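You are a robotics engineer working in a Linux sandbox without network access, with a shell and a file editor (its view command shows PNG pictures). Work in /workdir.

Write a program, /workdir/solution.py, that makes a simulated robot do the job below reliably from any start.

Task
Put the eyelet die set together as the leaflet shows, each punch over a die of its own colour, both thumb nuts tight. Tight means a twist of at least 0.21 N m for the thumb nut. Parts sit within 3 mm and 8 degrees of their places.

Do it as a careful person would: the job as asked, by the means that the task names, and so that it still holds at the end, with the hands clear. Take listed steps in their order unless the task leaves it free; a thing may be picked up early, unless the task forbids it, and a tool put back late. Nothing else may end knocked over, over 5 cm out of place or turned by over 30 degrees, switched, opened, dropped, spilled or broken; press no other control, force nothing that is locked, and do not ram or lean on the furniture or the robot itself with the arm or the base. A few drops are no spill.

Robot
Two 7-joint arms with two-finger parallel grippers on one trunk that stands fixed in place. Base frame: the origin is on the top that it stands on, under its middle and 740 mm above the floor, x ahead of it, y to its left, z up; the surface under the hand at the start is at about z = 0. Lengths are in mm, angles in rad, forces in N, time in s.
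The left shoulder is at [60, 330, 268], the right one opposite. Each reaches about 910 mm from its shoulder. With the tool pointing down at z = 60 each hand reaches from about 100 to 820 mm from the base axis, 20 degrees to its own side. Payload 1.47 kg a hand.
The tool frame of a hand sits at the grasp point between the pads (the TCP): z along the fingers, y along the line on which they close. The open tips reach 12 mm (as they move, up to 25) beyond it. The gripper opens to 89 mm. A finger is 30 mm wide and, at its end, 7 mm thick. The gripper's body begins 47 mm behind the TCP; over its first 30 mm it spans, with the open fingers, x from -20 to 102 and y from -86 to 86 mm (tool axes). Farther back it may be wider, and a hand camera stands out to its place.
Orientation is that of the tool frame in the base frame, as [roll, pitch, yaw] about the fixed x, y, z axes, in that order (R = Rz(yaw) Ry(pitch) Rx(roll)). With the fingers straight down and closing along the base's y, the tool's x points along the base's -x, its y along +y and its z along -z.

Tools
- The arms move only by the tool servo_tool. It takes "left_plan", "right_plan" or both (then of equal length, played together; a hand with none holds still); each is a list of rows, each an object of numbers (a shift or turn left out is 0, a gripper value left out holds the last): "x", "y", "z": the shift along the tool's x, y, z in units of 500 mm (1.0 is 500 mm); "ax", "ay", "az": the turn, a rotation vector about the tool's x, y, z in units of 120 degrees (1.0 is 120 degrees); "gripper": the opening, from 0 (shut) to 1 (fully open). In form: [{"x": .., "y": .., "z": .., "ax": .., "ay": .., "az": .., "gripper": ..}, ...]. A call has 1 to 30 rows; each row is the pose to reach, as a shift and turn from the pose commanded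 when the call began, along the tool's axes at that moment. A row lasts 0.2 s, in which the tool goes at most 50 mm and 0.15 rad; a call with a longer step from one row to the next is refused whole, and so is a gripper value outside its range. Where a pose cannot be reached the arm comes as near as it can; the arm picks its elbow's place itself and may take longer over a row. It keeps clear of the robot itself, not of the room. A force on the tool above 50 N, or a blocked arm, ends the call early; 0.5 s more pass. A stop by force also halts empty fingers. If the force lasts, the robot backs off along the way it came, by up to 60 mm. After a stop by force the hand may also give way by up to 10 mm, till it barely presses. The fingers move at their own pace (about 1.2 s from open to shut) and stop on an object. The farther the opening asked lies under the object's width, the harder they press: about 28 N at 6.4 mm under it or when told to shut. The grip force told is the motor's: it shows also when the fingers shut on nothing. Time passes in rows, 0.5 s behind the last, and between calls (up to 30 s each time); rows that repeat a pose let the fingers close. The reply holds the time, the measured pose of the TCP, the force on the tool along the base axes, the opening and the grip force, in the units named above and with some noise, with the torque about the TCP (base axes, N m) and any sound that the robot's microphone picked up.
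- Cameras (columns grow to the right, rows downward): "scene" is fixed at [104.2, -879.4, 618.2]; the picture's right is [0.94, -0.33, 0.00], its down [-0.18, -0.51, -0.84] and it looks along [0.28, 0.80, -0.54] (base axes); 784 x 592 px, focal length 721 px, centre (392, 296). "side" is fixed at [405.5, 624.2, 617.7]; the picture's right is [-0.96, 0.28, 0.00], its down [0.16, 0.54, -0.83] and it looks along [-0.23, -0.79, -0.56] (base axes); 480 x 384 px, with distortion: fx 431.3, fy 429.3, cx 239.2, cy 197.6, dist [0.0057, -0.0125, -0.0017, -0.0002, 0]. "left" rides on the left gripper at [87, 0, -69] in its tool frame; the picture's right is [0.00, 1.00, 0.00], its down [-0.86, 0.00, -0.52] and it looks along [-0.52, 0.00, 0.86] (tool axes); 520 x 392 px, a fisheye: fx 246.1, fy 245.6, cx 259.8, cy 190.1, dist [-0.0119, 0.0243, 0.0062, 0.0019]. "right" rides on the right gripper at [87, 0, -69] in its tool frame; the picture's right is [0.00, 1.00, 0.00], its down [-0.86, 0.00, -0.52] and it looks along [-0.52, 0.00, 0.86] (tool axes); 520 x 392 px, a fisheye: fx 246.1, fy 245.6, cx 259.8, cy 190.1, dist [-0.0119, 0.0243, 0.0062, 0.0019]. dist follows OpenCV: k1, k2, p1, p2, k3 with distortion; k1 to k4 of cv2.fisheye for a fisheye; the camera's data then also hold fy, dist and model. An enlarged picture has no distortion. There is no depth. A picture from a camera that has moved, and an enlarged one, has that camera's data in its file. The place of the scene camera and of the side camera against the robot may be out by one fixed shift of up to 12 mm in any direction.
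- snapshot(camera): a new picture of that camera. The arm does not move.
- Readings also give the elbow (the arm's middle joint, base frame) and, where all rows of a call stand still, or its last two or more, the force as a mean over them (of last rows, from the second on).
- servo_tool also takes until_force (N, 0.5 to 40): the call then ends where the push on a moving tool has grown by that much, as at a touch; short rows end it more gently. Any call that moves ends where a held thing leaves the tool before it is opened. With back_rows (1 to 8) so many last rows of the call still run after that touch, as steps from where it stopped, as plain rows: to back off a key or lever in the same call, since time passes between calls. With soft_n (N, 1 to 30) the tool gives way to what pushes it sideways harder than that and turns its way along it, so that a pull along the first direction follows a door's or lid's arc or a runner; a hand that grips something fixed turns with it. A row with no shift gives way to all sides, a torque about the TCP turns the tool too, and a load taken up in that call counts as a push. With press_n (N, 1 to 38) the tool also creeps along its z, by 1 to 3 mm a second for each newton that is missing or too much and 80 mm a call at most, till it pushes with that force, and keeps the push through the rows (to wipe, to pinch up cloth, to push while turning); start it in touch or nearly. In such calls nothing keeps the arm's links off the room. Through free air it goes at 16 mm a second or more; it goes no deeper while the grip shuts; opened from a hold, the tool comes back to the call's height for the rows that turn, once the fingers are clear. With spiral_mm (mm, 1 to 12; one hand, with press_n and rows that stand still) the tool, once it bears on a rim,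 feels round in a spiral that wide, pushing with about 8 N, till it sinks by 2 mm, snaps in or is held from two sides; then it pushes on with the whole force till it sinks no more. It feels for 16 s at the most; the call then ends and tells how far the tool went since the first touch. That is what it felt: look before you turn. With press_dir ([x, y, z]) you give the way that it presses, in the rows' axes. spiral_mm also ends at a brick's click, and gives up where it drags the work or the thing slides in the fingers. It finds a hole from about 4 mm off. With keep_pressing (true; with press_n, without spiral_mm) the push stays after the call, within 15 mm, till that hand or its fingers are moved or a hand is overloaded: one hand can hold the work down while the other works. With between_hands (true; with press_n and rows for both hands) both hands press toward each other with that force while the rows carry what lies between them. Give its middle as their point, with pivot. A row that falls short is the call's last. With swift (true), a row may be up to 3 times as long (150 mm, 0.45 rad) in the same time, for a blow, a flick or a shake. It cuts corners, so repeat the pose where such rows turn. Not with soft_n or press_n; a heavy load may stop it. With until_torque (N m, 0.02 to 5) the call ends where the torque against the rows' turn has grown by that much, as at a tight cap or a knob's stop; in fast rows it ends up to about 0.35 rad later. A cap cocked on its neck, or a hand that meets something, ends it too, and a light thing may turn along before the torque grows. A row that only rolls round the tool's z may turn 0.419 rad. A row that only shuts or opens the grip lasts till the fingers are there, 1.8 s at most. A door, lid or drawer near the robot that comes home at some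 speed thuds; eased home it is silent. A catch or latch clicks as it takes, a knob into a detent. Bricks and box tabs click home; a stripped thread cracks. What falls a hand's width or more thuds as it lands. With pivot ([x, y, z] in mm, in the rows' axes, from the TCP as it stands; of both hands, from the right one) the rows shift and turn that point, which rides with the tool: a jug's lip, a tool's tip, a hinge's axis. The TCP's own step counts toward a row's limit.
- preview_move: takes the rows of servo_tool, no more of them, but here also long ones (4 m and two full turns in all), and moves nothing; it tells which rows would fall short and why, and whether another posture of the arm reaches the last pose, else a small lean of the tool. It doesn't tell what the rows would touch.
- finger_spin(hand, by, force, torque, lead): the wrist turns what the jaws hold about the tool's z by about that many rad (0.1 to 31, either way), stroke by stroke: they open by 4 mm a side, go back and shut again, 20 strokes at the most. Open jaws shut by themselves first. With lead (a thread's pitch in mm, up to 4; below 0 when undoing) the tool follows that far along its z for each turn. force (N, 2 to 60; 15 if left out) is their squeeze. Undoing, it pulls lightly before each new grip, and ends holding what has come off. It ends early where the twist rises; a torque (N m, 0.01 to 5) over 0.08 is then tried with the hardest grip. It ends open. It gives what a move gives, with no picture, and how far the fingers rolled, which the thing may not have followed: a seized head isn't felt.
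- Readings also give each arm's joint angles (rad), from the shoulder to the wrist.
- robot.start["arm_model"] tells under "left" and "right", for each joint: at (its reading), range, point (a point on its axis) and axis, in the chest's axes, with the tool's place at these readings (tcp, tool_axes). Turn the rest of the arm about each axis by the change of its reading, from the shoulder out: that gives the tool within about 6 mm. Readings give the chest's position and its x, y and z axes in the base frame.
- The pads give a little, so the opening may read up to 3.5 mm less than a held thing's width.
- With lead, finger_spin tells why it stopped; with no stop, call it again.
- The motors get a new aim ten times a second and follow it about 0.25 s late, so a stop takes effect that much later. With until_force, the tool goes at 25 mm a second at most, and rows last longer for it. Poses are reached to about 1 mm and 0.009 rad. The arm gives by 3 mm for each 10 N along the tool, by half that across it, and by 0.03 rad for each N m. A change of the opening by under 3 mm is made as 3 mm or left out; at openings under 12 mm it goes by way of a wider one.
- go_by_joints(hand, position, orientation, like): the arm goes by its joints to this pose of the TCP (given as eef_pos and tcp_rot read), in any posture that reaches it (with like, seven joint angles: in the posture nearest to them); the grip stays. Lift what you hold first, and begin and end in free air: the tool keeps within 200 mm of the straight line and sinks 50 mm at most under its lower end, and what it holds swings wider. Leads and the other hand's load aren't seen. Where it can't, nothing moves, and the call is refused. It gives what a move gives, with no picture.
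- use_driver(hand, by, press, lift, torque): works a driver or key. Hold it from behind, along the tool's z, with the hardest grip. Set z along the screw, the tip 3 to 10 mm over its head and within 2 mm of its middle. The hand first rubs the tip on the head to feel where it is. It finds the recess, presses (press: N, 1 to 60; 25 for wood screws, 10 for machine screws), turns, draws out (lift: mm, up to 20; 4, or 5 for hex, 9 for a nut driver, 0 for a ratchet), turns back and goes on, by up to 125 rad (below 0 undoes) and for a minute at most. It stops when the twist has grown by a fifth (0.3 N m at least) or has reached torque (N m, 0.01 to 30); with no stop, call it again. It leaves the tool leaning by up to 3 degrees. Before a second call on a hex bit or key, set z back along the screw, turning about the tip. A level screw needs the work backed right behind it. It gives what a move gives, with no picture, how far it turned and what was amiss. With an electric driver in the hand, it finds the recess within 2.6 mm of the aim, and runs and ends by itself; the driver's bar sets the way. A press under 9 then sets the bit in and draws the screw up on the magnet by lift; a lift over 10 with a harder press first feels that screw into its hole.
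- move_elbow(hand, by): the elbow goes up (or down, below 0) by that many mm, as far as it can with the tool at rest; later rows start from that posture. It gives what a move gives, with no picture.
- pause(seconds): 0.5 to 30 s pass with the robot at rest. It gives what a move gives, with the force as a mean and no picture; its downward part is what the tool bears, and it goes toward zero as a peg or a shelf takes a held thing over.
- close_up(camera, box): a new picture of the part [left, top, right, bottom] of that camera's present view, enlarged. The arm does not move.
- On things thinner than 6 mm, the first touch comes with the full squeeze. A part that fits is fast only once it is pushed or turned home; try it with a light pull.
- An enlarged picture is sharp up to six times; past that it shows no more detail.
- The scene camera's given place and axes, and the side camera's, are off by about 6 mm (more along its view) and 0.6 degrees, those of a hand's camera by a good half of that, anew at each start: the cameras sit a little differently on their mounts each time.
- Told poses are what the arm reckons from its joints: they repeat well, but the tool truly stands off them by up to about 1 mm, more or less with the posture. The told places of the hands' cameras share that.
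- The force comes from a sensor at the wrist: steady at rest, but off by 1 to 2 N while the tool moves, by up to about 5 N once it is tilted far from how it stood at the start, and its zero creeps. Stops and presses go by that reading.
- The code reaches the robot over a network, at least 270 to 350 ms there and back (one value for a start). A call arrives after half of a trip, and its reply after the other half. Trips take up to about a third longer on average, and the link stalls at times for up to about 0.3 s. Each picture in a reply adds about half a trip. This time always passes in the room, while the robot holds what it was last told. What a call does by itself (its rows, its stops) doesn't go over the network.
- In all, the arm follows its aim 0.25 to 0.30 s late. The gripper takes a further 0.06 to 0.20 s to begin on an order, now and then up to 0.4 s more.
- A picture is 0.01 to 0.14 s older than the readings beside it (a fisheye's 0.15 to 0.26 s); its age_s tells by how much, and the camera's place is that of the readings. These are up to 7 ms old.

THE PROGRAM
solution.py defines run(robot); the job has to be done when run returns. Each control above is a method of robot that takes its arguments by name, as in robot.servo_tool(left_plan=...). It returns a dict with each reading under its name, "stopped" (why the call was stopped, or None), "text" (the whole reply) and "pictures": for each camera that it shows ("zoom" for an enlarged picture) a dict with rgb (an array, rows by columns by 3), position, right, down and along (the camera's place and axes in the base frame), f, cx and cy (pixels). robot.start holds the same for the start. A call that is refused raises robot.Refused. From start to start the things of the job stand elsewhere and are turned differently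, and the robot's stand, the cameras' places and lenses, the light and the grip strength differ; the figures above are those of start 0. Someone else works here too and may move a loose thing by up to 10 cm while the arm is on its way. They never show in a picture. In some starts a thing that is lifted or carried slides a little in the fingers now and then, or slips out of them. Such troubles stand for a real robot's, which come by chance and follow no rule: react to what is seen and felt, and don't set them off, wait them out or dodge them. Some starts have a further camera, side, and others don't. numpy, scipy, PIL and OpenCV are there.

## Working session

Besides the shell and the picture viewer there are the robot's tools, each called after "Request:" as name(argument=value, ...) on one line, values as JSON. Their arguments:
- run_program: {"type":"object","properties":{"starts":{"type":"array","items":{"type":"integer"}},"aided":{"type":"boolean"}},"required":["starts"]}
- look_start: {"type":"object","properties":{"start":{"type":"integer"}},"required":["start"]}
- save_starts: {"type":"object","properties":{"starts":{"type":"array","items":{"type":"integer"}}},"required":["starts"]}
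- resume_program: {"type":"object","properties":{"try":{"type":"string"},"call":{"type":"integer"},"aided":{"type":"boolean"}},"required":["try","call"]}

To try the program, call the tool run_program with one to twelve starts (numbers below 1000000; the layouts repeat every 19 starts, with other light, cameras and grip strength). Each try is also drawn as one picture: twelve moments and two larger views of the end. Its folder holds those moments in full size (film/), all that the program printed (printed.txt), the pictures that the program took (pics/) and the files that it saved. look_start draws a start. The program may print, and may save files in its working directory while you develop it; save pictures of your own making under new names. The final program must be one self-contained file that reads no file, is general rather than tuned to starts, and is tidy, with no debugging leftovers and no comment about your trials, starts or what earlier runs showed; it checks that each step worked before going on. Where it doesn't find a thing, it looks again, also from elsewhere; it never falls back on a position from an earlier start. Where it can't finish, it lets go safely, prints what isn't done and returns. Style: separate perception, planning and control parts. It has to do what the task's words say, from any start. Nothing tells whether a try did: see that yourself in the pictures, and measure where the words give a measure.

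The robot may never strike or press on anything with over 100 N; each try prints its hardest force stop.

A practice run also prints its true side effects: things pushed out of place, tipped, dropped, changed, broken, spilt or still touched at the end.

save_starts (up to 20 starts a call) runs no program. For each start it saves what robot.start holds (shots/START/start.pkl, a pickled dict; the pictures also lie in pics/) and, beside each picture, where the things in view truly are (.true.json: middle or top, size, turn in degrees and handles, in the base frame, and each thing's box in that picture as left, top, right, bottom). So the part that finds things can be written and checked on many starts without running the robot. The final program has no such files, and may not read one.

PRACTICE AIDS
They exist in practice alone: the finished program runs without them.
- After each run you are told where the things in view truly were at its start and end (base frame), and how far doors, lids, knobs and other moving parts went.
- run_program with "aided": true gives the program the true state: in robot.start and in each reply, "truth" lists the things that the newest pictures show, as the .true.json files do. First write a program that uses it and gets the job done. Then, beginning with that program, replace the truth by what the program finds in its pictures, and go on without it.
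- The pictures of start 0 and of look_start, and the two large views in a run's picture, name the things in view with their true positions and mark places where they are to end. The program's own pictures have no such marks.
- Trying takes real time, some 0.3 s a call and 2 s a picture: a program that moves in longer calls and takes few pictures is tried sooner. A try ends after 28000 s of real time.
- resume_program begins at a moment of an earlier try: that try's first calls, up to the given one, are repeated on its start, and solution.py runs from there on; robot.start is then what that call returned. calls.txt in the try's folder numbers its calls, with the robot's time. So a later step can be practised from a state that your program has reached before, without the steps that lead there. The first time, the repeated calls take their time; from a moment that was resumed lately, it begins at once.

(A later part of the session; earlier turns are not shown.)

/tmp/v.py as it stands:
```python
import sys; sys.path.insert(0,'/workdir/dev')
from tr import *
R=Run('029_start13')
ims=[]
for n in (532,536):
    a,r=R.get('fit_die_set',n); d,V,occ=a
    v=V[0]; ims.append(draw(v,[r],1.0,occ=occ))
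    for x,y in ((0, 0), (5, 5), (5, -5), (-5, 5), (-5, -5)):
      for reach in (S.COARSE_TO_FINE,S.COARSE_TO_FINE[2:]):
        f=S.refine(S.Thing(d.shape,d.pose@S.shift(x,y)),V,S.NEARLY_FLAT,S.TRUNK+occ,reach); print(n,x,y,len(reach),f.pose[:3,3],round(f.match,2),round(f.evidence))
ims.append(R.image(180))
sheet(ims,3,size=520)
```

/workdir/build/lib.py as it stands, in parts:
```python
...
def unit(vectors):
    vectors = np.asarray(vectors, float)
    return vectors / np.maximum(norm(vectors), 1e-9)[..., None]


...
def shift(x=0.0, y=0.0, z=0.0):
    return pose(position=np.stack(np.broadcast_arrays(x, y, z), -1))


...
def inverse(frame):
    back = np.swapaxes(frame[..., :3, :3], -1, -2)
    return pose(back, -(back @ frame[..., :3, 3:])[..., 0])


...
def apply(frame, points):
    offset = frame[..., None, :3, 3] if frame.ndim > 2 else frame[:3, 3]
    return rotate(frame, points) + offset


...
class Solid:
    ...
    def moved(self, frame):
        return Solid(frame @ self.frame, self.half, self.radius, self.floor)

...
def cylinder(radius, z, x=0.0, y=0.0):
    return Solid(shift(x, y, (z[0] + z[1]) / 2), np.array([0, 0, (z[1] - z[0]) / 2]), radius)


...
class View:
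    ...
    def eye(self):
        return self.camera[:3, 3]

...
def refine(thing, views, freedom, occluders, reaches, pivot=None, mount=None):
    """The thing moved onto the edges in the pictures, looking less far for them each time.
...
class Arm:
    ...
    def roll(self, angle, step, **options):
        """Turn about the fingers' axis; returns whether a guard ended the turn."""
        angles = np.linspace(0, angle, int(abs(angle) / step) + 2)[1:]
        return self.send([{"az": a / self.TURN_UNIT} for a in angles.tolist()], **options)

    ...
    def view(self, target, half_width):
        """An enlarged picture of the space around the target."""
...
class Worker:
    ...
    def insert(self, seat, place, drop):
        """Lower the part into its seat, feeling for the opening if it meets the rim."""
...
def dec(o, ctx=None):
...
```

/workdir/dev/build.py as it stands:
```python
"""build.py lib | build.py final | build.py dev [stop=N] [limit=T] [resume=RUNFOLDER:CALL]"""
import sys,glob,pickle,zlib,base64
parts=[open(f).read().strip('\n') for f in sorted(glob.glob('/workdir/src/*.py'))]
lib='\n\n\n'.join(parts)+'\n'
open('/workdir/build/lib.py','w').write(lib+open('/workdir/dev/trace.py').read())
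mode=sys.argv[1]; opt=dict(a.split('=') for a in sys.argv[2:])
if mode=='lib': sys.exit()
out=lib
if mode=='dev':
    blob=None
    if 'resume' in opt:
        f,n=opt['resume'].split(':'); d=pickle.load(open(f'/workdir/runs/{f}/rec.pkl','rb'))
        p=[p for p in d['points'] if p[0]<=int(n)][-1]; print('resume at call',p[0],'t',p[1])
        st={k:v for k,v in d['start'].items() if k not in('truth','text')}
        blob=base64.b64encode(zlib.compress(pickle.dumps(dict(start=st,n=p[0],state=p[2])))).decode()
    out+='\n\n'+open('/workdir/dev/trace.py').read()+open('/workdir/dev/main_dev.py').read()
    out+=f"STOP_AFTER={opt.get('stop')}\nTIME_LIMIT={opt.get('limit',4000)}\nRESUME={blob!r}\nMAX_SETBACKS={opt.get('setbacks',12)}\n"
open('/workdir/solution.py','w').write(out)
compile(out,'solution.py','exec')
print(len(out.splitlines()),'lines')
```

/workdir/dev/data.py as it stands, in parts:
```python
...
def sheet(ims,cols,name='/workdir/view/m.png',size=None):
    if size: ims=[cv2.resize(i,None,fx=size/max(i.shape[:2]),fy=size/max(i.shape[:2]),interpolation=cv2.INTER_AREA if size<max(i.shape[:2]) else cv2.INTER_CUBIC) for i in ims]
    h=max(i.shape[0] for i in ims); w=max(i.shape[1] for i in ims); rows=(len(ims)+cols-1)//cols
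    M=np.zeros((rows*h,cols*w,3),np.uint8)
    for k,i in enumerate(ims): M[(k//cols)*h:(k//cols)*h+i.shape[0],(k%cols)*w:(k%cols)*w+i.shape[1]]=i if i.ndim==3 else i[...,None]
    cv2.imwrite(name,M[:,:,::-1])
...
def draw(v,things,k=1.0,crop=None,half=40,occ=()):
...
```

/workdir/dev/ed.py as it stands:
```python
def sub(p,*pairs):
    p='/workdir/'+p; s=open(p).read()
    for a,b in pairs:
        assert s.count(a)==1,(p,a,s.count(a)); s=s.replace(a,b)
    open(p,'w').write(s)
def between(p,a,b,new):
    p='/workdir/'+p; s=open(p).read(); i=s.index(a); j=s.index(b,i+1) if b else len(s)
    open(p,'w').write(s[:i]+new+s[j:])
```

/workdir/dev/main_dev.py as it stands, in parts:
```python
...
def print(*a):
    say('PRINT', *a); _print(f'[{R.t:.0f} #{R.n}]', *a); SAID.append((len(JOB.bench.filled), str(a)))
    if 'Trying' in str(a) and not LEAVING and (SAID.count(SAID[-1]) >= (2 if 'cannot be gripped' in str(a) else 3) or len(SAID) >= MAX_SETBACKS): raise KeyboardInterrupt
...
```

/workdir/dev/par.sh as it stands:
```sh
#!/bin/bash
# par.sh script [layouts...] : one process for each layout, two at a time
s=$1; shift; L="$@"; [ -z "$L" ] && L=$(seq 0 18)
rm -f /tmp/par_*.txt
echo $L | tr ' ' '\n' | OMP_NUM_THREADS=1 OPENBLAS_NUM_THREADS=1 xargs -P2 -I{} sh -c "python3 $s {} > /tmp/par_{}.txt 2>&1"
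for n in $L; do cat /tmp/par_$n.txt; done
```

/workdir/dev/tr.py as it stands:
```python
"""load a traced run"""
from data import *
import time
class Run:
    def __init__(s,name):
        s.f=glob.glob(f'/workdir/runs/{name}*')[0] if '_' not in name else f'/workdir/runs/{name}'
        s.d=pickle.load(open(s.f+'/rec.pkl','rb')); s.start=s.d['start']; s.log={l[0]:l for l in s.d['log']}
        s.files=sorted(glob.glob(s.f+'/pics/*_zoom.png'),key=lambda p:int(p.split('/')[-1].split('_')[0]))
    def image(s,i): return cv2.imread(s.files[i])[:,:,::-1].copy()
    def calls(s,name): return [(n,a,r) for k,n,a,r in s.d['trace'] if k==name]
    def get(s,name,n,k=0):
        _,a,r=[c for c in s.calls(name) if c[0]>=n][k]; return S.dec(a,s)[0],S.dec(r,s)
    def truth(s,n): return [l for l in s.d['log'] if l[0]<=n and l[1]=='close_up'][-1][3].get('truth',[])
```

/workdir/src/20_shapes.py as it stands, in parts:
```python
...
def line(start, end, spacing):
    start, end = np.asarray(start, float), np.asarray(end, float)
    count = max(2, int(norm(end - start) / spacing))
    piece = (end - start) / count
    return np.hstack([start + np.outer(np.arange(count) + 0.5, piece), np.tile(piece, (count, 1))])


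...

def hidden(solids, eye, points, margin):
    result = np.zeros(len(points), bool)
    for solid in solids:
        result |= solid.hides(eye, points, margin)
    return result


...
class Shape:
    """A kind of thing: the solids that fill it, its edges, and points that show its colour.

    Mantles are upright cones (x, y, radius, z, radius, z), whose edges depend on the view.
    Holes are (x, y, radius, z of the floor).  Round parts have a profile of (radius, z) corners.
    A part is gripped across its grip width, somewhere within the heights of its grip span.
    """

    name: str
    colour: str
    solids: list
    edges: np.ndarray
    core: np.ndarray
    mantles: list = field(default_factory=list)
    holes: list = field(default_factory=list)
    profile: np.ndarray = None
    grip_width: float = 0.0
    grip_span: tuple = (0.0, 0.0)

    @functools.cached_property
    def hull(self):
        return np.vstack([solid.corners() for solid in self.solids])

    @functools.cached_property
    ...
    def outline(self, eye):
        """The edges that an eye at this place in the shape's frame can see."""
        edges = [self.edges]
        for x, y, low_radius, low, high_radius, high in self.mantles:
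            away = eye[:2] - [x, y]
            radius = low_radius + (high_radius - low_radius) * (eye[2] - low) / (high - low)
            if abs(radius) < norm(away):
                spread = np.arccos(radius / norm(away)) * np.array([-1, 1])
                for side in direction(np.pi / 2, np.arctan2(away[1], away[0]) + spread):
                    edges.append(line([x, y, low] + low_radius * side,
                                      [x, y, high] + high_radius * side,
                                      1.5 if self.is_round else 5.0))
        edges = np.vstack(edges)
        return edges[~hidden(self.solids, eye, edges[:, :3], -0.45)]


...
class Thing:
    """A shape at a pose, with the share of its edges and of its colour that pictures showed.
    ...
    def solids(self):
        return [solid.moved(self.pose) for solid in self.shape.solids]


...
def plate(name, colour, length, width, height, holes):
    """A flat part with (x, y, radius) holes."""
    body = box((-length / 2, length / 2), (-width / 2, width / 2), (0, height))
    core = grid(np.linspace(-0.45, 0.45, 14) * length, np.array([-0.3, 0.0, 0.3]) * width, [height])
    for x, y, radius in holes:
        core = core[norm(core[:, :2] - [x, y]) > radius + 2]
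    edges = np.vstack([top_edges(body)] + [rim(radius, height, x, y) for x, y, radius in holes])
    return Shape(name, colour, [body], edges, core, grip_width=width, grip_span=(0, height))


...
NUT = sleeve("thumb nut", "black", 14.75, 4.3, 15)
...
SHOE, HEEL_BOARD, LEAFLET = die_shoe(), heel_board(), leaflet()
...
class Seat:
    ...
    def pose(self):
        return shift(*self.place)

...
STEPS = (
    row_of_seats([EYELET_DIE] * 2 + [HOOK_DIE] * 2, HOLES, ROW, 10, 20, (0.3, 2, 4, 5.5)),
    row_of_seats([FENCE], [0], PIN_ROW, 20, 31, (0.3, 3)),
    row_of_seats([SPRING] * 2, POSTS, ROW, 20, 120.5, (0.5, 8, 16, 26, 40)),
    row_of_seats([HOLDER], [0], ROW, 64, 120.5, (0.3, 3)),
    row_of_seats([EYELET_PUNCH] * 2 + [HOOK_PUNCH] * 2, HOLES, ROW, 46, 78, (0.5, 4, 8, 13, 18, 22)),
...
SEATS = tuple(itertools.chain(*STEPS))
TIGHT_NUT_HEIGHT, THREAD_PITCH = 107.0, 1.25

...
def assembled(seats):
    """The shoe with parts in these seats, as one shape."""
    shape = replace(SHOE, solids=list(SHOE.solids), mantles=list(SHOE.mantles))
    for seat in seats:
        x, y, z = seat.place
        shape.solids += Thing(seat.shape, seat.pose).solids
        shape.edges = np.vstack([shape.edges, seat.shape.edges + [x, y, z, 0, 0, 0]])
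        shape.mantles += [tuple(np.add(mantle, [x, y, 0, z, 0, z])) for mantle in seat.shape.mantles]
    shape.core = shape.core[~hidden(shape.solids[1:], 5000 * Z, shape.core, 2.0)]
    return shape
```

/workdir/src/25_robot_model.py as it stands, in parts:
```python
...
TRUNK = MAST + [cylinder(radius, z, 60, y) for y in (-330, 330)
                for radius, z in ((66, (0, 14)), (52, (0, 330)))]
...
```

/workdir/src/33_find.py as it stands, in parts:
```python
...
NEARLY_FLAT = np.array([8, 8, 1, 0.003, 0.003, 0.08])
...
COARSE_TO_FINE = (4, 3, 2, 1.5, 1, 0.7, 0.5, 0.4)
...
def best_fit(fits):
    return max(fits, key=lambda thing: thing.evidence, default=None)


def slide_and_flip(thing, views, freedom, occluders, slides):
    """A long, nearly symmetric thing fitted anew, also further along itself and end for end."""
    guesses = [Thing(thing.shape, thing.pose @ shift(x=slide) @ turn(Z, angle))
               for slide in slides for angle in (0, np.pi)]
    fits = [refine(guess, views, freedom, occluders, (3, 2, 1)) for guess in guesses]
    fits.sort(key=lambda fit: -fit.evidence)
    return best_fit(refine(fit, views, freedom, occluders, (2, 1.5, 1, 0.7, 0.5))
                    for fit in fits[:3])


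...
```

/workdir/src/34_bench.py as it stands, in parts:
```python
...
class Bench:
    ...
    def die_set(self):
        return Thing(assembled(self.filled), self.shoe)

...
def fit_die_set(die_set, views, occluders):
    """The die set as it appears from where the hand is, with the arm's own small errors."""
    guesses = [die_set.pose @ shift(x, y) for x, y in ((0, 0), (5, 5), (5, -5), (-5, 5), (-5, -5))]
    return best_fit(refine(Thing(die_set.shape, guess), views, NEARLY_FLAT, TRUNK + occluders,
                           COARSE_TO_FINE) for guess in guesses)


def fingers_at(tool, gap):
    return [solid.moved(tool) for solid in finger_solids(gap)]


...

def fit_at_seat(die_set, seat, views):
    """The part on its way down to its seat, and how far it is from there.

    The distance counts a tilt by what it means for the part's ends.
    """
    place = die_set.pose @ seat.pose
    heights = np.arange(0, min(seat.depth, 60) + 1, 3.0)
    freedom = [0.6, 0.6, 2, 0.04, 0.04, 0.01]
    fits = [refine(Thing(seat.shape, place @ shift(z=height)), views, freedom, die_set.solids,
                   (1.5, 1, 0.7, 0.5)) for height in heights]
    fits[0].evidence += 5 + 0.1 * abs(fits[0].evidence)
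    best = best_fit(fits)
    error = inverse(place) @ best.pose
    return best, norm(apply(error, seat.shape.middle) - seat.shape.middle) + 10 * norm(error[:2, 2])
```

```bash
cd /workdir; grep -h "fit_in_hand" runs/02[5689]*/log.txt | sed -E 's/.*fit_in_hand ([a-z ]+)\[.* m([0-9.]+) t[0-9.]+ e([-0-9]+).*/\1:\2:\3/' | awk -F: '{n[$1]++; if(!($1 in m)||$2<m[$1])m[$1]=$2; if(!($1 in e)||$3<e[$1])e[$1]=$3; s[$1]+=$2; t[$1]+=$3} END{for(k in n)print k,n[k],"min m",m[k],"mean",s[k]/n[k],"min e",e[k],"mean",t[k]/n[k]}'; grep "roll [0-9]\|TIGHT\|thumb nut" runs/029_start13/log.txt | grep -v "plan_move\|fit_in_hand" | cut -c1-150
cat > /tmp/e.py <<'E'
import sys; sys.path.insert(0,'/workdir/dev')
from ed import *
sub('src/20_shapes.py',
('''def hidden(solids''','''def lower_edges(solid, eye, spacing=4.0):
    """The lower edges of those sides of a box that are turned to the eye."""
    corners = apply(solid.frame, solid.half * [[-1, -1, -1], [1, -1, -1], [1, 1, -1], [-1, 1, -1]])
    return [line(a, b, spacing) for a, b in zip(corners, np.roll(corners, 1, 0))
            if unit(np.cross(Z, b - a)) @ (eye - a) > 0.15 * abs(eye[2] - a[2])]


def hidden(solids'''),
('''    Mantles are upright cones (x, y, radius, z, radius, z), whose edges depend on the view.
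    Holes are''','''    Mantles are upright cones (x, y, radius, z, radius, z) and slabs are boxes; which of their
    edges show depends on the view.  Holes are'''),
("""    mantles: list = field(default_factory=list)
""","""    mantles: list = field(default_factory=list)
    slabs: list = field(default_factory=list)
"""),
("        edges = [self.edges]\n","        edges = [self.edges] + [edge for slab in self.slabs for edge in lower_edges(slab, eye)]\n"),
("    return Shape(name, colour, [body], edges, core, grip_width=width, grip_span=(0, height))","    return Shape(name, colour, [body], edges, core, slabs=[body], grip_width=width,\n                 grip_span=(0, height))"),
("TIGHT_NUT_HEIGHT, THREAD_PITCH = 107.0, 1.25","NUT_SEATS, COLLAR_TOP, THREAD_PITCH = STEPS[-1], 108.0, 1.25"),
)
between('src/20_shapes.py','    """The shoe with parts in these','    shape.core = shape.core[~hidden','''    """The shoe with parts in these seats, as one shape; nuts may be anywhere on their studs."""
    shape = replace(SHOE, solids=list(SHOE.solids), mantles=list(SHOE.mantles),
                    slabs=list(SHOE.slabs))
    for seat in seats:
        part, (x, y, z) = seat.shape, seat.place
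        if part is NUT:
            shape.solids.append(cylinder(NUT.grip_width / 2, (COLLAR_TOP, z + NUT.height), x, y))
            continue
        shape.solids += Thing(part, seat.pose).solids
        shape.edges = np.vstack([shape.edges, part.edges + [x, y, z, 0, 0, 0]])
        shape.mantles += [tuple(np.add(mantle, [x, y, 0, z, 0, z])) for mantle in part.mantles]
        shape.slabs += [slab.moved(seat.pose) for slab in part.slabs]
''')
between('src/34_bench.py','    guesses = [die_set.pose @ shift(x, y)','\n\ndef fingers_at','''    guesses = [die_set.pose @ shift(x, y) for x, y in ((0, 0), (5, 5), (5, -5), (-5, 5), (-5, -5))]
    return likeliest([refine(Thing(die_set.shape, guess), views, NEARLY_FLAT, TRUNK + occluders,
                             COARSE_TO_FINE) for guess in guesses])
''')
between('src/34_bench.py','def fit_at_seat',None,'''def fit_at_seat(die_set, seat, views):
    """The part in its seat, or on its way down to it."""
    place = die_set.pose @ seat.pose
    heights = np.arange(0, min(seat.depth, 60) + 1, 3.0)
    freedom = [0.6, 0.6, 2, 0.04, 0.04, 0.01]
    return likeliest([refine(Thing(seat.shape, place @ shift(z=height)), views, freedom,
                             die_set.solids, (1.5, 1, 0.7, 0.5)) for height in heights])
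''')
sub('src/33_find.py',('def slide_and_flip','''def likeliest(fits):
    """The first fit, which is the expected one, unless another is clearly better."""
    best = best_fit(fits)
    return best if best.evidence > fits[0].evidence + 0.15 * abs(fits[0].evidence) + 5 else fits[0]


def slide_and_flip'''))
E
python3 /tmp/e.py; python3 dev/build.py lib; cat > dev/t_dieset.py <<'E'
from tr import *
def job(name):
    R=Run(name); out=[]
    for n,a,r in R.calls('fit_die_set'):
        (d,V,occ),old=S.dec(a,R)[0],S.dec(r,R)
        if old.tint==0 : continue
        t=[t for t in R.truth(n) if t['name']=='die shoe']
        if not t: continue
        new=S.fit_die_set(d,V,occ); c=np.array(t[0]['centre']); e=lambda f:np.r_[S.apply(f.pose,[0,0,60.25])-c,(np.degrees(np.arctan2(f.pose[1,0],f.pose[0,0]))-t[0]['yaw']+180)%360-180]
        out.append(np.r_[n,len(V),e(old),e(new),old.match,new.match,old.evidence,new.evidence])
    o=np.array(out)
    for k in (1,2):
        m=o[:,1]==k; 
        print(name,k,m.sum(),'old',o[m,2:6].mean(0),o[m,2:6].std(0),'new',o[m,6:10].mean(0),o[m,6:10].std(0),'match min',o[m,10:12].min(0),'e min',o[m,12:].min(0))
for n in sys.argv[1:]: job(n)
E
cd dev; time ./par.sh t_dieset.py 029_start13 029_start17
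```

```text
eyelet punch 22 min m 0.62 mean 0.802727 min e 23 mean 43.5909
striker plate 6 min m 0.73 mean 0.791667 min e 298 mean 327.667
hook punch 16 min m 0.62 mean 0.733125 min e 57 mean 70.5
edge fence 9 min m 0.66 mean 0.776667 min e 176 mean 223.778
thumb nut 12 min m 0.56 mean 0.675833 min e 57 mean 68.6667
punch holder 40 min m 0.81 mean 0.87175 min e 367 mean 403.95
eyelet die 146 min m 0.22 mean 0.801164 min e -17 mean 60.6233
spring 18 min m 0.76 mean 0.823889 min e 108 mean 122.5
collar 22 min m 0.62 mean 0.790909 min e 17 mean 47.6818
hook die 33 min m 0.00 mean 0.672727 min e -42 mean 70.1212
[147 #84 p34]   take_stock 2 leaflets ['tool board', 'heel board', 'plate rack'] punch holder:1678 striker plate:1693 edge fence:1153 collar:623 thumb
[1273 #614 p216] FILL thumb nut -75
[1288 #620 p219]   inspect thumb nut[214.6  78.8   7.5] tilt0.0 m0.74 t0.99 e261 
[1339 #644 p227]   fit_at_seat thumb nut[190.5 -74.8 122.1] tilt1.9 m0.73 t1.00 e187 error 1.4 
[1339 #644 p227] FILL thumb nut 75
[1354 #650 p230]   inspect thumb nut[361.6  80.7   7.5] tilt0.0 m0.78 t0.99 e277 
[1412 #678 p238]   fit_at_seat thumb nut[341.2 -68.7 120.9] tilt0.7 m0.71 t0.89 e168 error 0.8 
[1412 #678 p238] TIGHTEN -75
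[1436 #685 p239]   roll 4.71 {'until_torque': 0.12} -> False j7 -2.36 F[-0.3 -1.2 -2.5] M[-0.08 -0.14 -0.02] gap29.3 
[1449 #690 p239]   roll 4.71 {'until_torque': 0.12} -> False j7 -2.36 F[ 0.3  3.  -0.1] M[-0.09 -0.06  0.04] gap28.8 
[1461 #695 p239]   roll 4.71 {'until_torque': 0.12} -> False j7 -2.37 F[ 0.7  2.7 -0.2] M[-0.07 -0.05  0.04] gap28.8 
[1474 #700 p239]   roll 4.71 {'until_torque': 0.12} -> False j7 -2.36 F[ 0.3 -1.  -1.1] M[-0.08 -0.08 -0.01] gap28.8 
[1487 #705 p239]   roll 4.71 {'until_torque': 0.12} -> False j7 -2.36 F[-1.5  4.2 -0.2] M[-0.21 -0.08  0.04] gap28.8 
[1499 #710 p239]   roll 4.71 {'until_torque': 0.12} -> False j7 -2.36 F[ 2.9  2.  -0.2] M[-0.19 -0.21  0.03] gap28.8 
[1511 #715 p239]   roll 4.71 {'until_torque': 0.12} -> False j7 -2.37 F[ 0.7  3.3 -0.3] M[-0.13 -0.07  0.04] gap28.8 
[1524 #720 p239]   roll 4.71 {'until_torque': 0.12} -> True j7 -2.36 F[-0.6  1.9 -0.2] M[-0.09 -0.09  0.05] gap28.8 
[1537 #725 p239]   roll 1.40 {'until_torque': 0.27} -> True j7 1.83 F[-1.5  1.2  0.2] M[-0.09 -0.1   0.07] gap29.3 
[1540 #727 p239] TIGHTEN 75
[1552 #733 p240]   roll 4.71 {'until_torque': 0.12} -> True j7 2.12 F[-0.7  0.7  1.5] M[-0.04 -0.09  0.  ] gap28.8 
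[1564 #738 p240]   roll 1.40 {'until_torque': 0.27} -> False j7 1.03 F[-4.   1.8 -0.3] M[-0.03 -0.03  0.12] gap29.5 
[1579 #743 p240]   roll 1.40 {'until_torque': 0.27} -> False j7 1.03 F[-0.5  0.7 -0.1] M[-0.08 -0.07  0.1 ] gap28.8 
[1594 #748 p240]   roll 1.40 {'until_torque': 0.27} -> False j7 1.03 F[ 0.5  0.  -0.3] M[-0.08 -0.07  0.08] gap29.5 
[1610 #753 p240]   roll 1.40 {'until_torque': 0.27} -> False j7 1.03 F[ 0.6 -0.9 -2.6] M[-0.09 -0.05  0.05] gap28.8 
[1619 #758 p240]   roll 1.40 {'until_torque': 0.27} -> True j7 2.36 F[-0.7  0.3 -0.3] M[-0.06 -0.12 -0.1 ] gap29.5 
[1622 #760 p240] TIGHTEN -75
[1632 #766 p241]   roll 4.71 {'until_torque': 0.12} -> True j7 2.33 F[-1.6  0.  -0.4] M[-0.13 -0.15  0.02] gap29.3 
[1639 #771 p241]   roll 1.40 {'until_torque': 0.27} -> True j7 2.34 F[-0.3  0.4 -0.4] M[-0.1  -0.14 -0.01] gap29.3 
029_start13 1 38 old [ 0.48 -0.92 -0.12  0.75] [0.99 0.42 0.41 0.1 ] new [ 0.41 -0.94 -0.09  0.74] [0.74 0.45 0.42 0.1 ] match min [0.5  0.56] e min [246.96 246.96]
029_start13 2 17 old [ 0.48 -1.04 -0.26  0.69] [0.53 0.38 0.58 0.12] new [ 0.53 -1.03 -0.28  0.71] [0.33 0.38 0.56 0.11] match min [0.62 0.62] e min [507.46 617.11]
029_start17 1 42 old [-0.17 -0.48  0.16 -0.17] [0.39 0.4  0.33 0.12] new [-0.2  -0.48  0.15 -0.16] [0.38 0.4  0.35 0.12] match min [0.49 0.51] e min [186.34 186.22]
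029_start17 2 17 old [-0.11 -0.63  0.26 -0.12] [0.21 0.34 0.53 0.08] new [-0.12 -0.64  0.27 -0.13] [0.22 0.33 0.56 0.07] match min [0.65 0.65] e min [521.11 520.54]
real	0m55.233s
user	1m45.692s
sys	0m0.619s
```

```bash
cd /workdir; sed -i 's/if unit(np.cross(Z, b - a)) @ (eye - a)/if unit(np.cross(b - a, Z)) @ (eye - a)/' src/20_shapes.py; python3 dev/build.py lib; cd dev; ./par.sh t_dieset.py 029_start13 029_start17; cd ..; sed -i 's/ for n in (532,536)/ for n in (536,)/; s/^for n in (532,536)/for n in (536,)/; s/(S.COARSE_TO_FINE,S.COARSE_TO_FINE\[2:\])/(S.COARSE_TO_FINE,)/' /tmp/v.py; python3 /tmp/v.py
```

```text
029_start13 1 38 old [ 0.48 -0.92 -0.12  0.75] [0.99 0.42 0.41 0.1 ] new [ 0.36 -0.93 -0.11  0.75] [0.61 0.44 0.4  0.1 ] match min [0.5  0.55] e min [246.96 246.96]
029_start13 2 17 old [ 0.48 -1.04 -0.26  0.69] [0.53 0.38 0.58 0.12] new [ 0.53 -1.03 -0.29  0.7 ] [0.33 0.38 0.58 0.12] match min [0.62 0.62] e min [507.46 507.01]
029_start17 1 42 old [-0.17 -0.48  0.16 -0.17] [0.39 0.4  0.33 0.12] new [-0.19 -0.47  0.18 -0.17] [0.38 0.4  0.34 0.12] match min [0.49 0.47] e min [186.34 149.88]
029_start17 2 17 old [-0.11 -0.63  0.26 -0.12] [0.21 0.34 0.53 0.08] new [-0.11 -0.63  0.26 -0.12] [0.21 0.34 0.53 0.08] match min [0.65 0.65] e min [521.11 520.54]
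536 0 0 8 [265.32 -69.29  -0.44] 0.68 250
536 5 5 8 [270.3  -69.05  -0.59] 0.62 261
536 5 -5 8 [270.31 -69.06  -0.58] 0.62 261
536 -5 5 8 [265.31 -69.29  -0.45] 0.68 250
536 -5 -5 8 [265.31 -69.29  -0.46] 0.68 250
```

```bash
cd /workdir; cat > /tmp/v2.py <<'E'
import sys; sys.path.insert(0,'/workdir/dev')
from tr import *
R=Run('029_start13')
a,r=R.get('fit_die_set',536); d,V,occ=a; v=V[0]
eye=S.apply(S.inverse(d.pose),v.eye); print(eye,len(d.shape.slabs),[len(S.lower_edges(s,eye)) for s in d.shape.slabs])
print(S.lower_edges.__code__.co_consts)
E
python3 /tmp/v2.py; grep -n "slabs" src/*.py
```

```text
[160.57  19.83 222.38] 4 [2, 1, 2, 2]
('The lower edges of those sides of a box that are turned to the eye.', (-1, -1, -1), (1, -1, -1), (1, 1, -1), (-1, 1, -1), 1, 0, 0.15, 2)
src/20_shapes.py:42:    Mantles are upright cones (x, y, radius, z, radius, z) and slabs are boxes; which of their
src/20_shapes.py:53:    slabs: list = field(default_factory=list)
src/20_shapes.py:96:        edges = [self.edges] + [edge for slab in self.slabs for edge in lower_edges(slab, eye)]
src/20_shapes.py:161:    return Shape(name, colour, [body], edges, core, slabs=[body], grip_width=width,
src/20_shapes.py:282:                    slabs=list(SHOE.slabs))
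src/20_shapes.py:291:        shape.slabs += [slab.moved(seat.pose) for slab in part.slabs]
```

```bash
cd /workdir; cat >> /tmp/v2.py <<'E'
e=d.shape.outline(eye); print(len(e),np.unique(np.round(e[:,2]),return_counts=True))
f=S.refine(d,V,S.NEARLY_FLAT,S.TRUNK+occ,S.COARSE_TO_FINE); print(f.evidence)
sheet([draw(v,[f],2.0,occ=occ)[:700,200:900]],1)
E
python3 /tmp/v2.py; sed -n 94,112p src/20_shapes.py
```

```text
[160.57  19.83 222.38] 4 [2, 1, 2, 2]
('The lower edges of those sides of a box that are turned to the eye.', (-1, -1, -1), (1, -1, -1), (1, 1, -1), (-1, 1, -1), 1, 0, 0.15, 2)
528 (array([ 20.,  23.,  28.,  36.,  78.,  98., 100., 106., 108., 109., 116., 120.]), array([113,   1,   1,  88,  59, 158,   2,   2,  72,   4,   4,  24]))
250.02687300421064
    def outline(self, eye):
        """The edges that an eye at this place in the shape's frame can see."""
        edges = [self.edges] + [edge for slab in self.slabs for edge in lower_edges(slab, eye)]
        for x, y, low_radius, low, high_radius, high in self.mantles:
            away = eye[:2] - [x, y]
            radius = low_radius + (high_radius - low_radius) * (eye[2] - low) / (high - low)
            if abs(radius) < norm(away):
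                spread = np.arccos(radius / norm(away)) * np.array([-1, 1])
                for side in direction(np.pi / 2, np.arctan2(away[1], away[0]) + spread):
                    edges.append(line([x, y, low] + low_radius * side,
                                      [x, y, high] + high_radius * side,
                                      1.5 if self.is_round else 5.0))
        edges = np.vstack(edges)
        return edges[~hidden(self.solids, eye, edges[:, :3], -0.45)]


@dataclass(eq=False)
class Thing:
    """A shape at a pose, with the share of its edges and of its colour that pictures showed.
```

View /workdir/view/m.png

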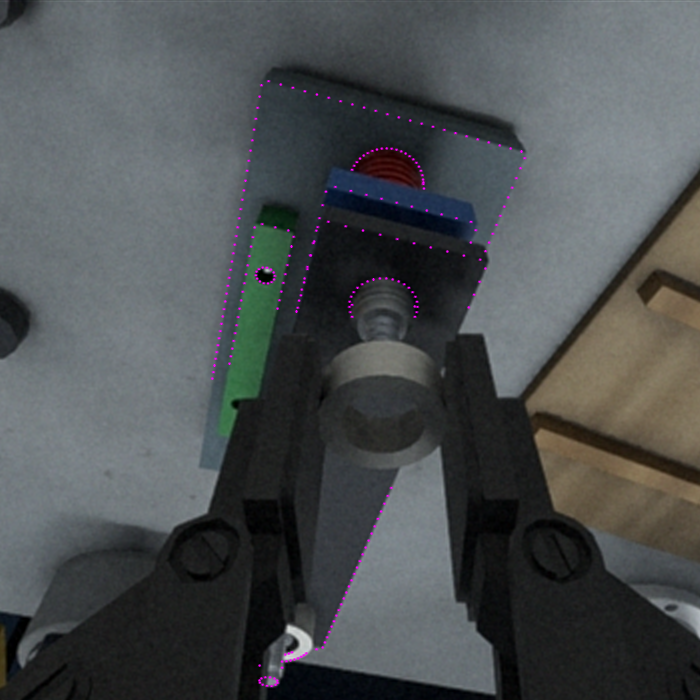

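```bash
cd /workdir; grep -n -A5 "^def lower_edges" src/20_shapes.py build/lib.py | cut -c1-150; python3 -c "
import sys; sys.path.insert(0,'build'); import lib as S, numpy as np
s=S.SHOE.slabs[0]; print(s); print([e[0] for e in S.lower_edges(s,np.array([160,20,222.]))])"
```

```text
src/20_shapes.py:24:def lower_edges(solid, eye, spacing=4.0):
src/20_shapes.py-25-    """The lower edges of those sides of a box that are turned to the eye."""
src/20_shapes.py-26-    corners = apply(solid.frame, solid.half * [[-1, -1, -1], [1, -1, -1], [1, 1, -1], [-1, 1, -1]])
src/20_shapes.py-27-    return [line(a, b, spacing) for a, b in zip(corners, np.roll(corners, 1, 0))
src/20_shapes.py-28-            if unit(np.cross(b - a, Z)) @ (eye - a) > 0.15 * abs(eye[2] - a[2])]
src/20_shapes.py-29-
--
build/lib.py:211:def lower_edges(solid, eye, spacing=4.0):
build/lib.py-212-    """The lower edges of those sides of a box that are turned to the eye."""
build/lib.py-213-    corners = apply(solid.frame, solid.half * [[-1, -1, -1], [1, -1, -1], [1, 1, -1], [-1, 1, -1]])
build/lib.py-214-    return [line(a, b, spacing) for a, b in zip(corners, np.roll(corners, 1, 0))
build/lib.py-215-            if unit(np.cross(b - a, Z)) @ (eye - a) > 0.15 * abs(eye[2] - a[2])]
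build/lib.py-216-
Solid(frame=array([[ 1.,  0.,  0.,  0.],
       [ 0.,  1.,  0.,  0.],
       [ 0.,  0.,  1., 10.],
       [ 0.,  0.,  0.,  1.]]), half=array([100. ,  47.5,  10. ]), radius=0.0, floor=False)
[array([-100.  ,  -45.43,    0.  ,    0.  ,    4.13,    0.  ]), array([ 98. , -47.5,   0. ,  -4. ,   0. ,   0. ])]
```

```bash
cd /workdir; wc -l src/*.py; ls runs | tail -5; cat src/60_job.py
```

```text
    22 src/00_head.py
   163 src/10_geometry.py
   293 src/20_shapes.py
    62 src/25_robot_model.py
   125 src/30_view.py
    75 src/31_fit.py
   181 src/32_search.py
   182 src/33_find.py
   193 src/34_bench.py
    56 src/40_kinematics.py
   156 src/41_routes.py
   300 src/42_grasps.py
   138 src/50_arm.py
   283 src/51_skills.py
   145 src/60_job.py
  2374 total
026_start9
027_start9
028_start18
029_start13
029_start17
# ======================================================================================
# The job
# ======================================================================================

class Job:
    """The leaflet's steps in their order, each tried again after a setback."""

    ATTEMPTS, SURVEYS, ARM_CHANGE = 10, 5, 6.0
    SURVEY_ROWS, SURVEY_COLUMNS = (490, 300, 110), {"left": (410, 280, 150),
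                                                    "right": (20, -110, -240, -370, -500)}

    def __init__(self, robot):
        self.worker = Worker(robot)
        self.bench, self.surveys, self.tight = self.worker.bench, 0, set()

    def persist(self, action, *arguments):
        """Repeat an action until it reports that it is done."""
        for _ in range(self.ATTEMPTS):
            try:
                self.worker.recover()
                if action(*arguments):
                    return True
            except (Setback, self.worker.arm.robot.Refused) as setback:
                print(f"Trying again: {setback}")
        return False

    def survey(self):
        """Look over the whole bench with both hands; later surveys add views from elsewhere."""
        worker, bench, views = self.worker, self.bench, []
        if self.surveys == self.SURVEYS:
            return False
        self.surveys += 1
        for arm in worker.arms[::-1]:
            worker.use(arm)
            targets = [(x, y) for row, x in enumerate(self.SURVEY_ROWS)
                       for y in self.SURVEY_COLUMNS[arm.side][::(-1) ** row]]
            own = worker.sweep(targets, 1 if self.surveys == 1 else 2)
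            arm.camera.balance(own)
            views += own
        if not bench.find_die_set(views, bench.AREA):
            raise Setback("the die shoe is not to be seen")
        for arm in worker.arms:
            if not any(self.calibrate(arm) for _ in range(3)):
                raise Setback(f"the {arm.side} camera could not be calibrated")
        bench.take_stock(views)
        return True

    def calibrate(self, arm):
        """Find out, once, how the arm's camera sits on its mount; returns whether it is known."""
        if not arm.camera.is_calibrated:
            self.worker.use(arm)
            views = self.worker.look(self.bench.shoe[:3, 3] + 30 * Z, 300, 122, 5, varied=True)
            found = calibrate(arm.camera, self.bench.die_set, views) if len(views) > 2 else None
            if found and found.match > 0.45:
                arm.camera.is_calibrated, self.bench.shoe = True, found.pose
        return arm.camera.is_calibrated

    def choose(self, parts, seat, arms):
        """The part, the arm and the move that get the seat filled best, or None."""
        for stops in range(3):
            options = [(part, arm, plan_move(arm, self.worker.arms, part, seat, self.bench, stops))
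                       for part in parts for arm in arms]
            costs = [move.cost + self.ARM_CHANGE * (arm is not self.worker.arm) if move else np.inf
                     for _, arm, move in options]
            if min(costs) < np.inf:
                return options[np.argmin(costs)]
        return None

    def fill(self, seat):
        """Bring a part one move nearer to the seat; returns whether it is in."""
        worker, bench = self.worker, self.bench
        parts = bench.candidates(seat)
        if not parts:
            self.survey()
            return False
        nearest = min(worker.arms, key=lambda arm: norm(arm.kinematics.shoulder - parts[0].centre))
        expected, arm, _ = self.choose(parts, seat, worker.arms) or (parts[0], nearest, None)
        worker.use(arm)
        views = worker.look_closely(expected.centre, max(85, seat.shape.reach + 25), 3)
        part = bench.inspect(expected, views)
        if part is None:
            if is_convincing(expected):
                worker.disturbed.append(expected.centre)
            raise Setback(f"there is no {seat.shape.name} where one was expected")
        choice = self.choose([part], seat, [arm])
        if choice is None:
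            raise Setback(f"the {seat.shape.name} cannot be gripped where it lies")
        move = choice[-1]
        worker.pick(part, move)
        if move.rest is not None:
            worker.put_down(move.rest)
            return False
        worker.set_in(seat)
        worker.check_seat(seat)
        return True

    def tighten(self, seat):
        """Tighten the nut that has been started at the seat, and see that it has gone down."""
        worker, bench = self.worker, self.bench
        down = replace(seat, place=(*seat.place[:2], TIGHT_NUT_HEIGHT))
        place, solids = bench.shoe @ down.pose, bench.obstacles()
        strokes = {arm: min(plan_stroke(arm, TURNING_GRIP, place, solids)[1], 3.0)
                   + 0.1 * (arm is worker.arm) for arm in worker.arms}
        worker.use(max(strokes, key=strokes.get))
        worker.tighten(down)
        bench.filled = tuple(down if other == seat else other for other in bench.filled)
        self.tight.add(seat)
        return True

    def work(self):
        if not self.persist(self.survey):
            return
        for step in STEPS:
            for seat in step * 2:
                if seat not in self.bench.filled:
                    self.persist(self.fill, seat)
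            if any(seat not in self.bench.filled for seat in step):
                return
        first, second = STEPS[-1]
        for seat in (first, second, first):
            self.persist(self.tighten, seat)

    def leave(self):
        for arm in self.worker.arms:
            self.worker.park(arm)
        return True

    def report(self):
        for seat in SEATS:
            if seat not in self.bench.filled and seat not in self.tight:
                print(f"Not done: the {seat.shape.name} at {seat.place[0]} mm is not in place.")
            elif seat.shape is NUT and seat not in self.tight:
                print(f"Not done: the thumb nut at {seat.place[0]} mm is not tight.")
        if len(self.tight) == len(STEPS[-1]):
            print("The die set is together and both nuts are tight.")


def run(robot):
    job = Job(robot)
    try:
        job.work()
    finally:
        job.worker.disturbed.clear()
        job.persist(job.leave)
        job.report()
```

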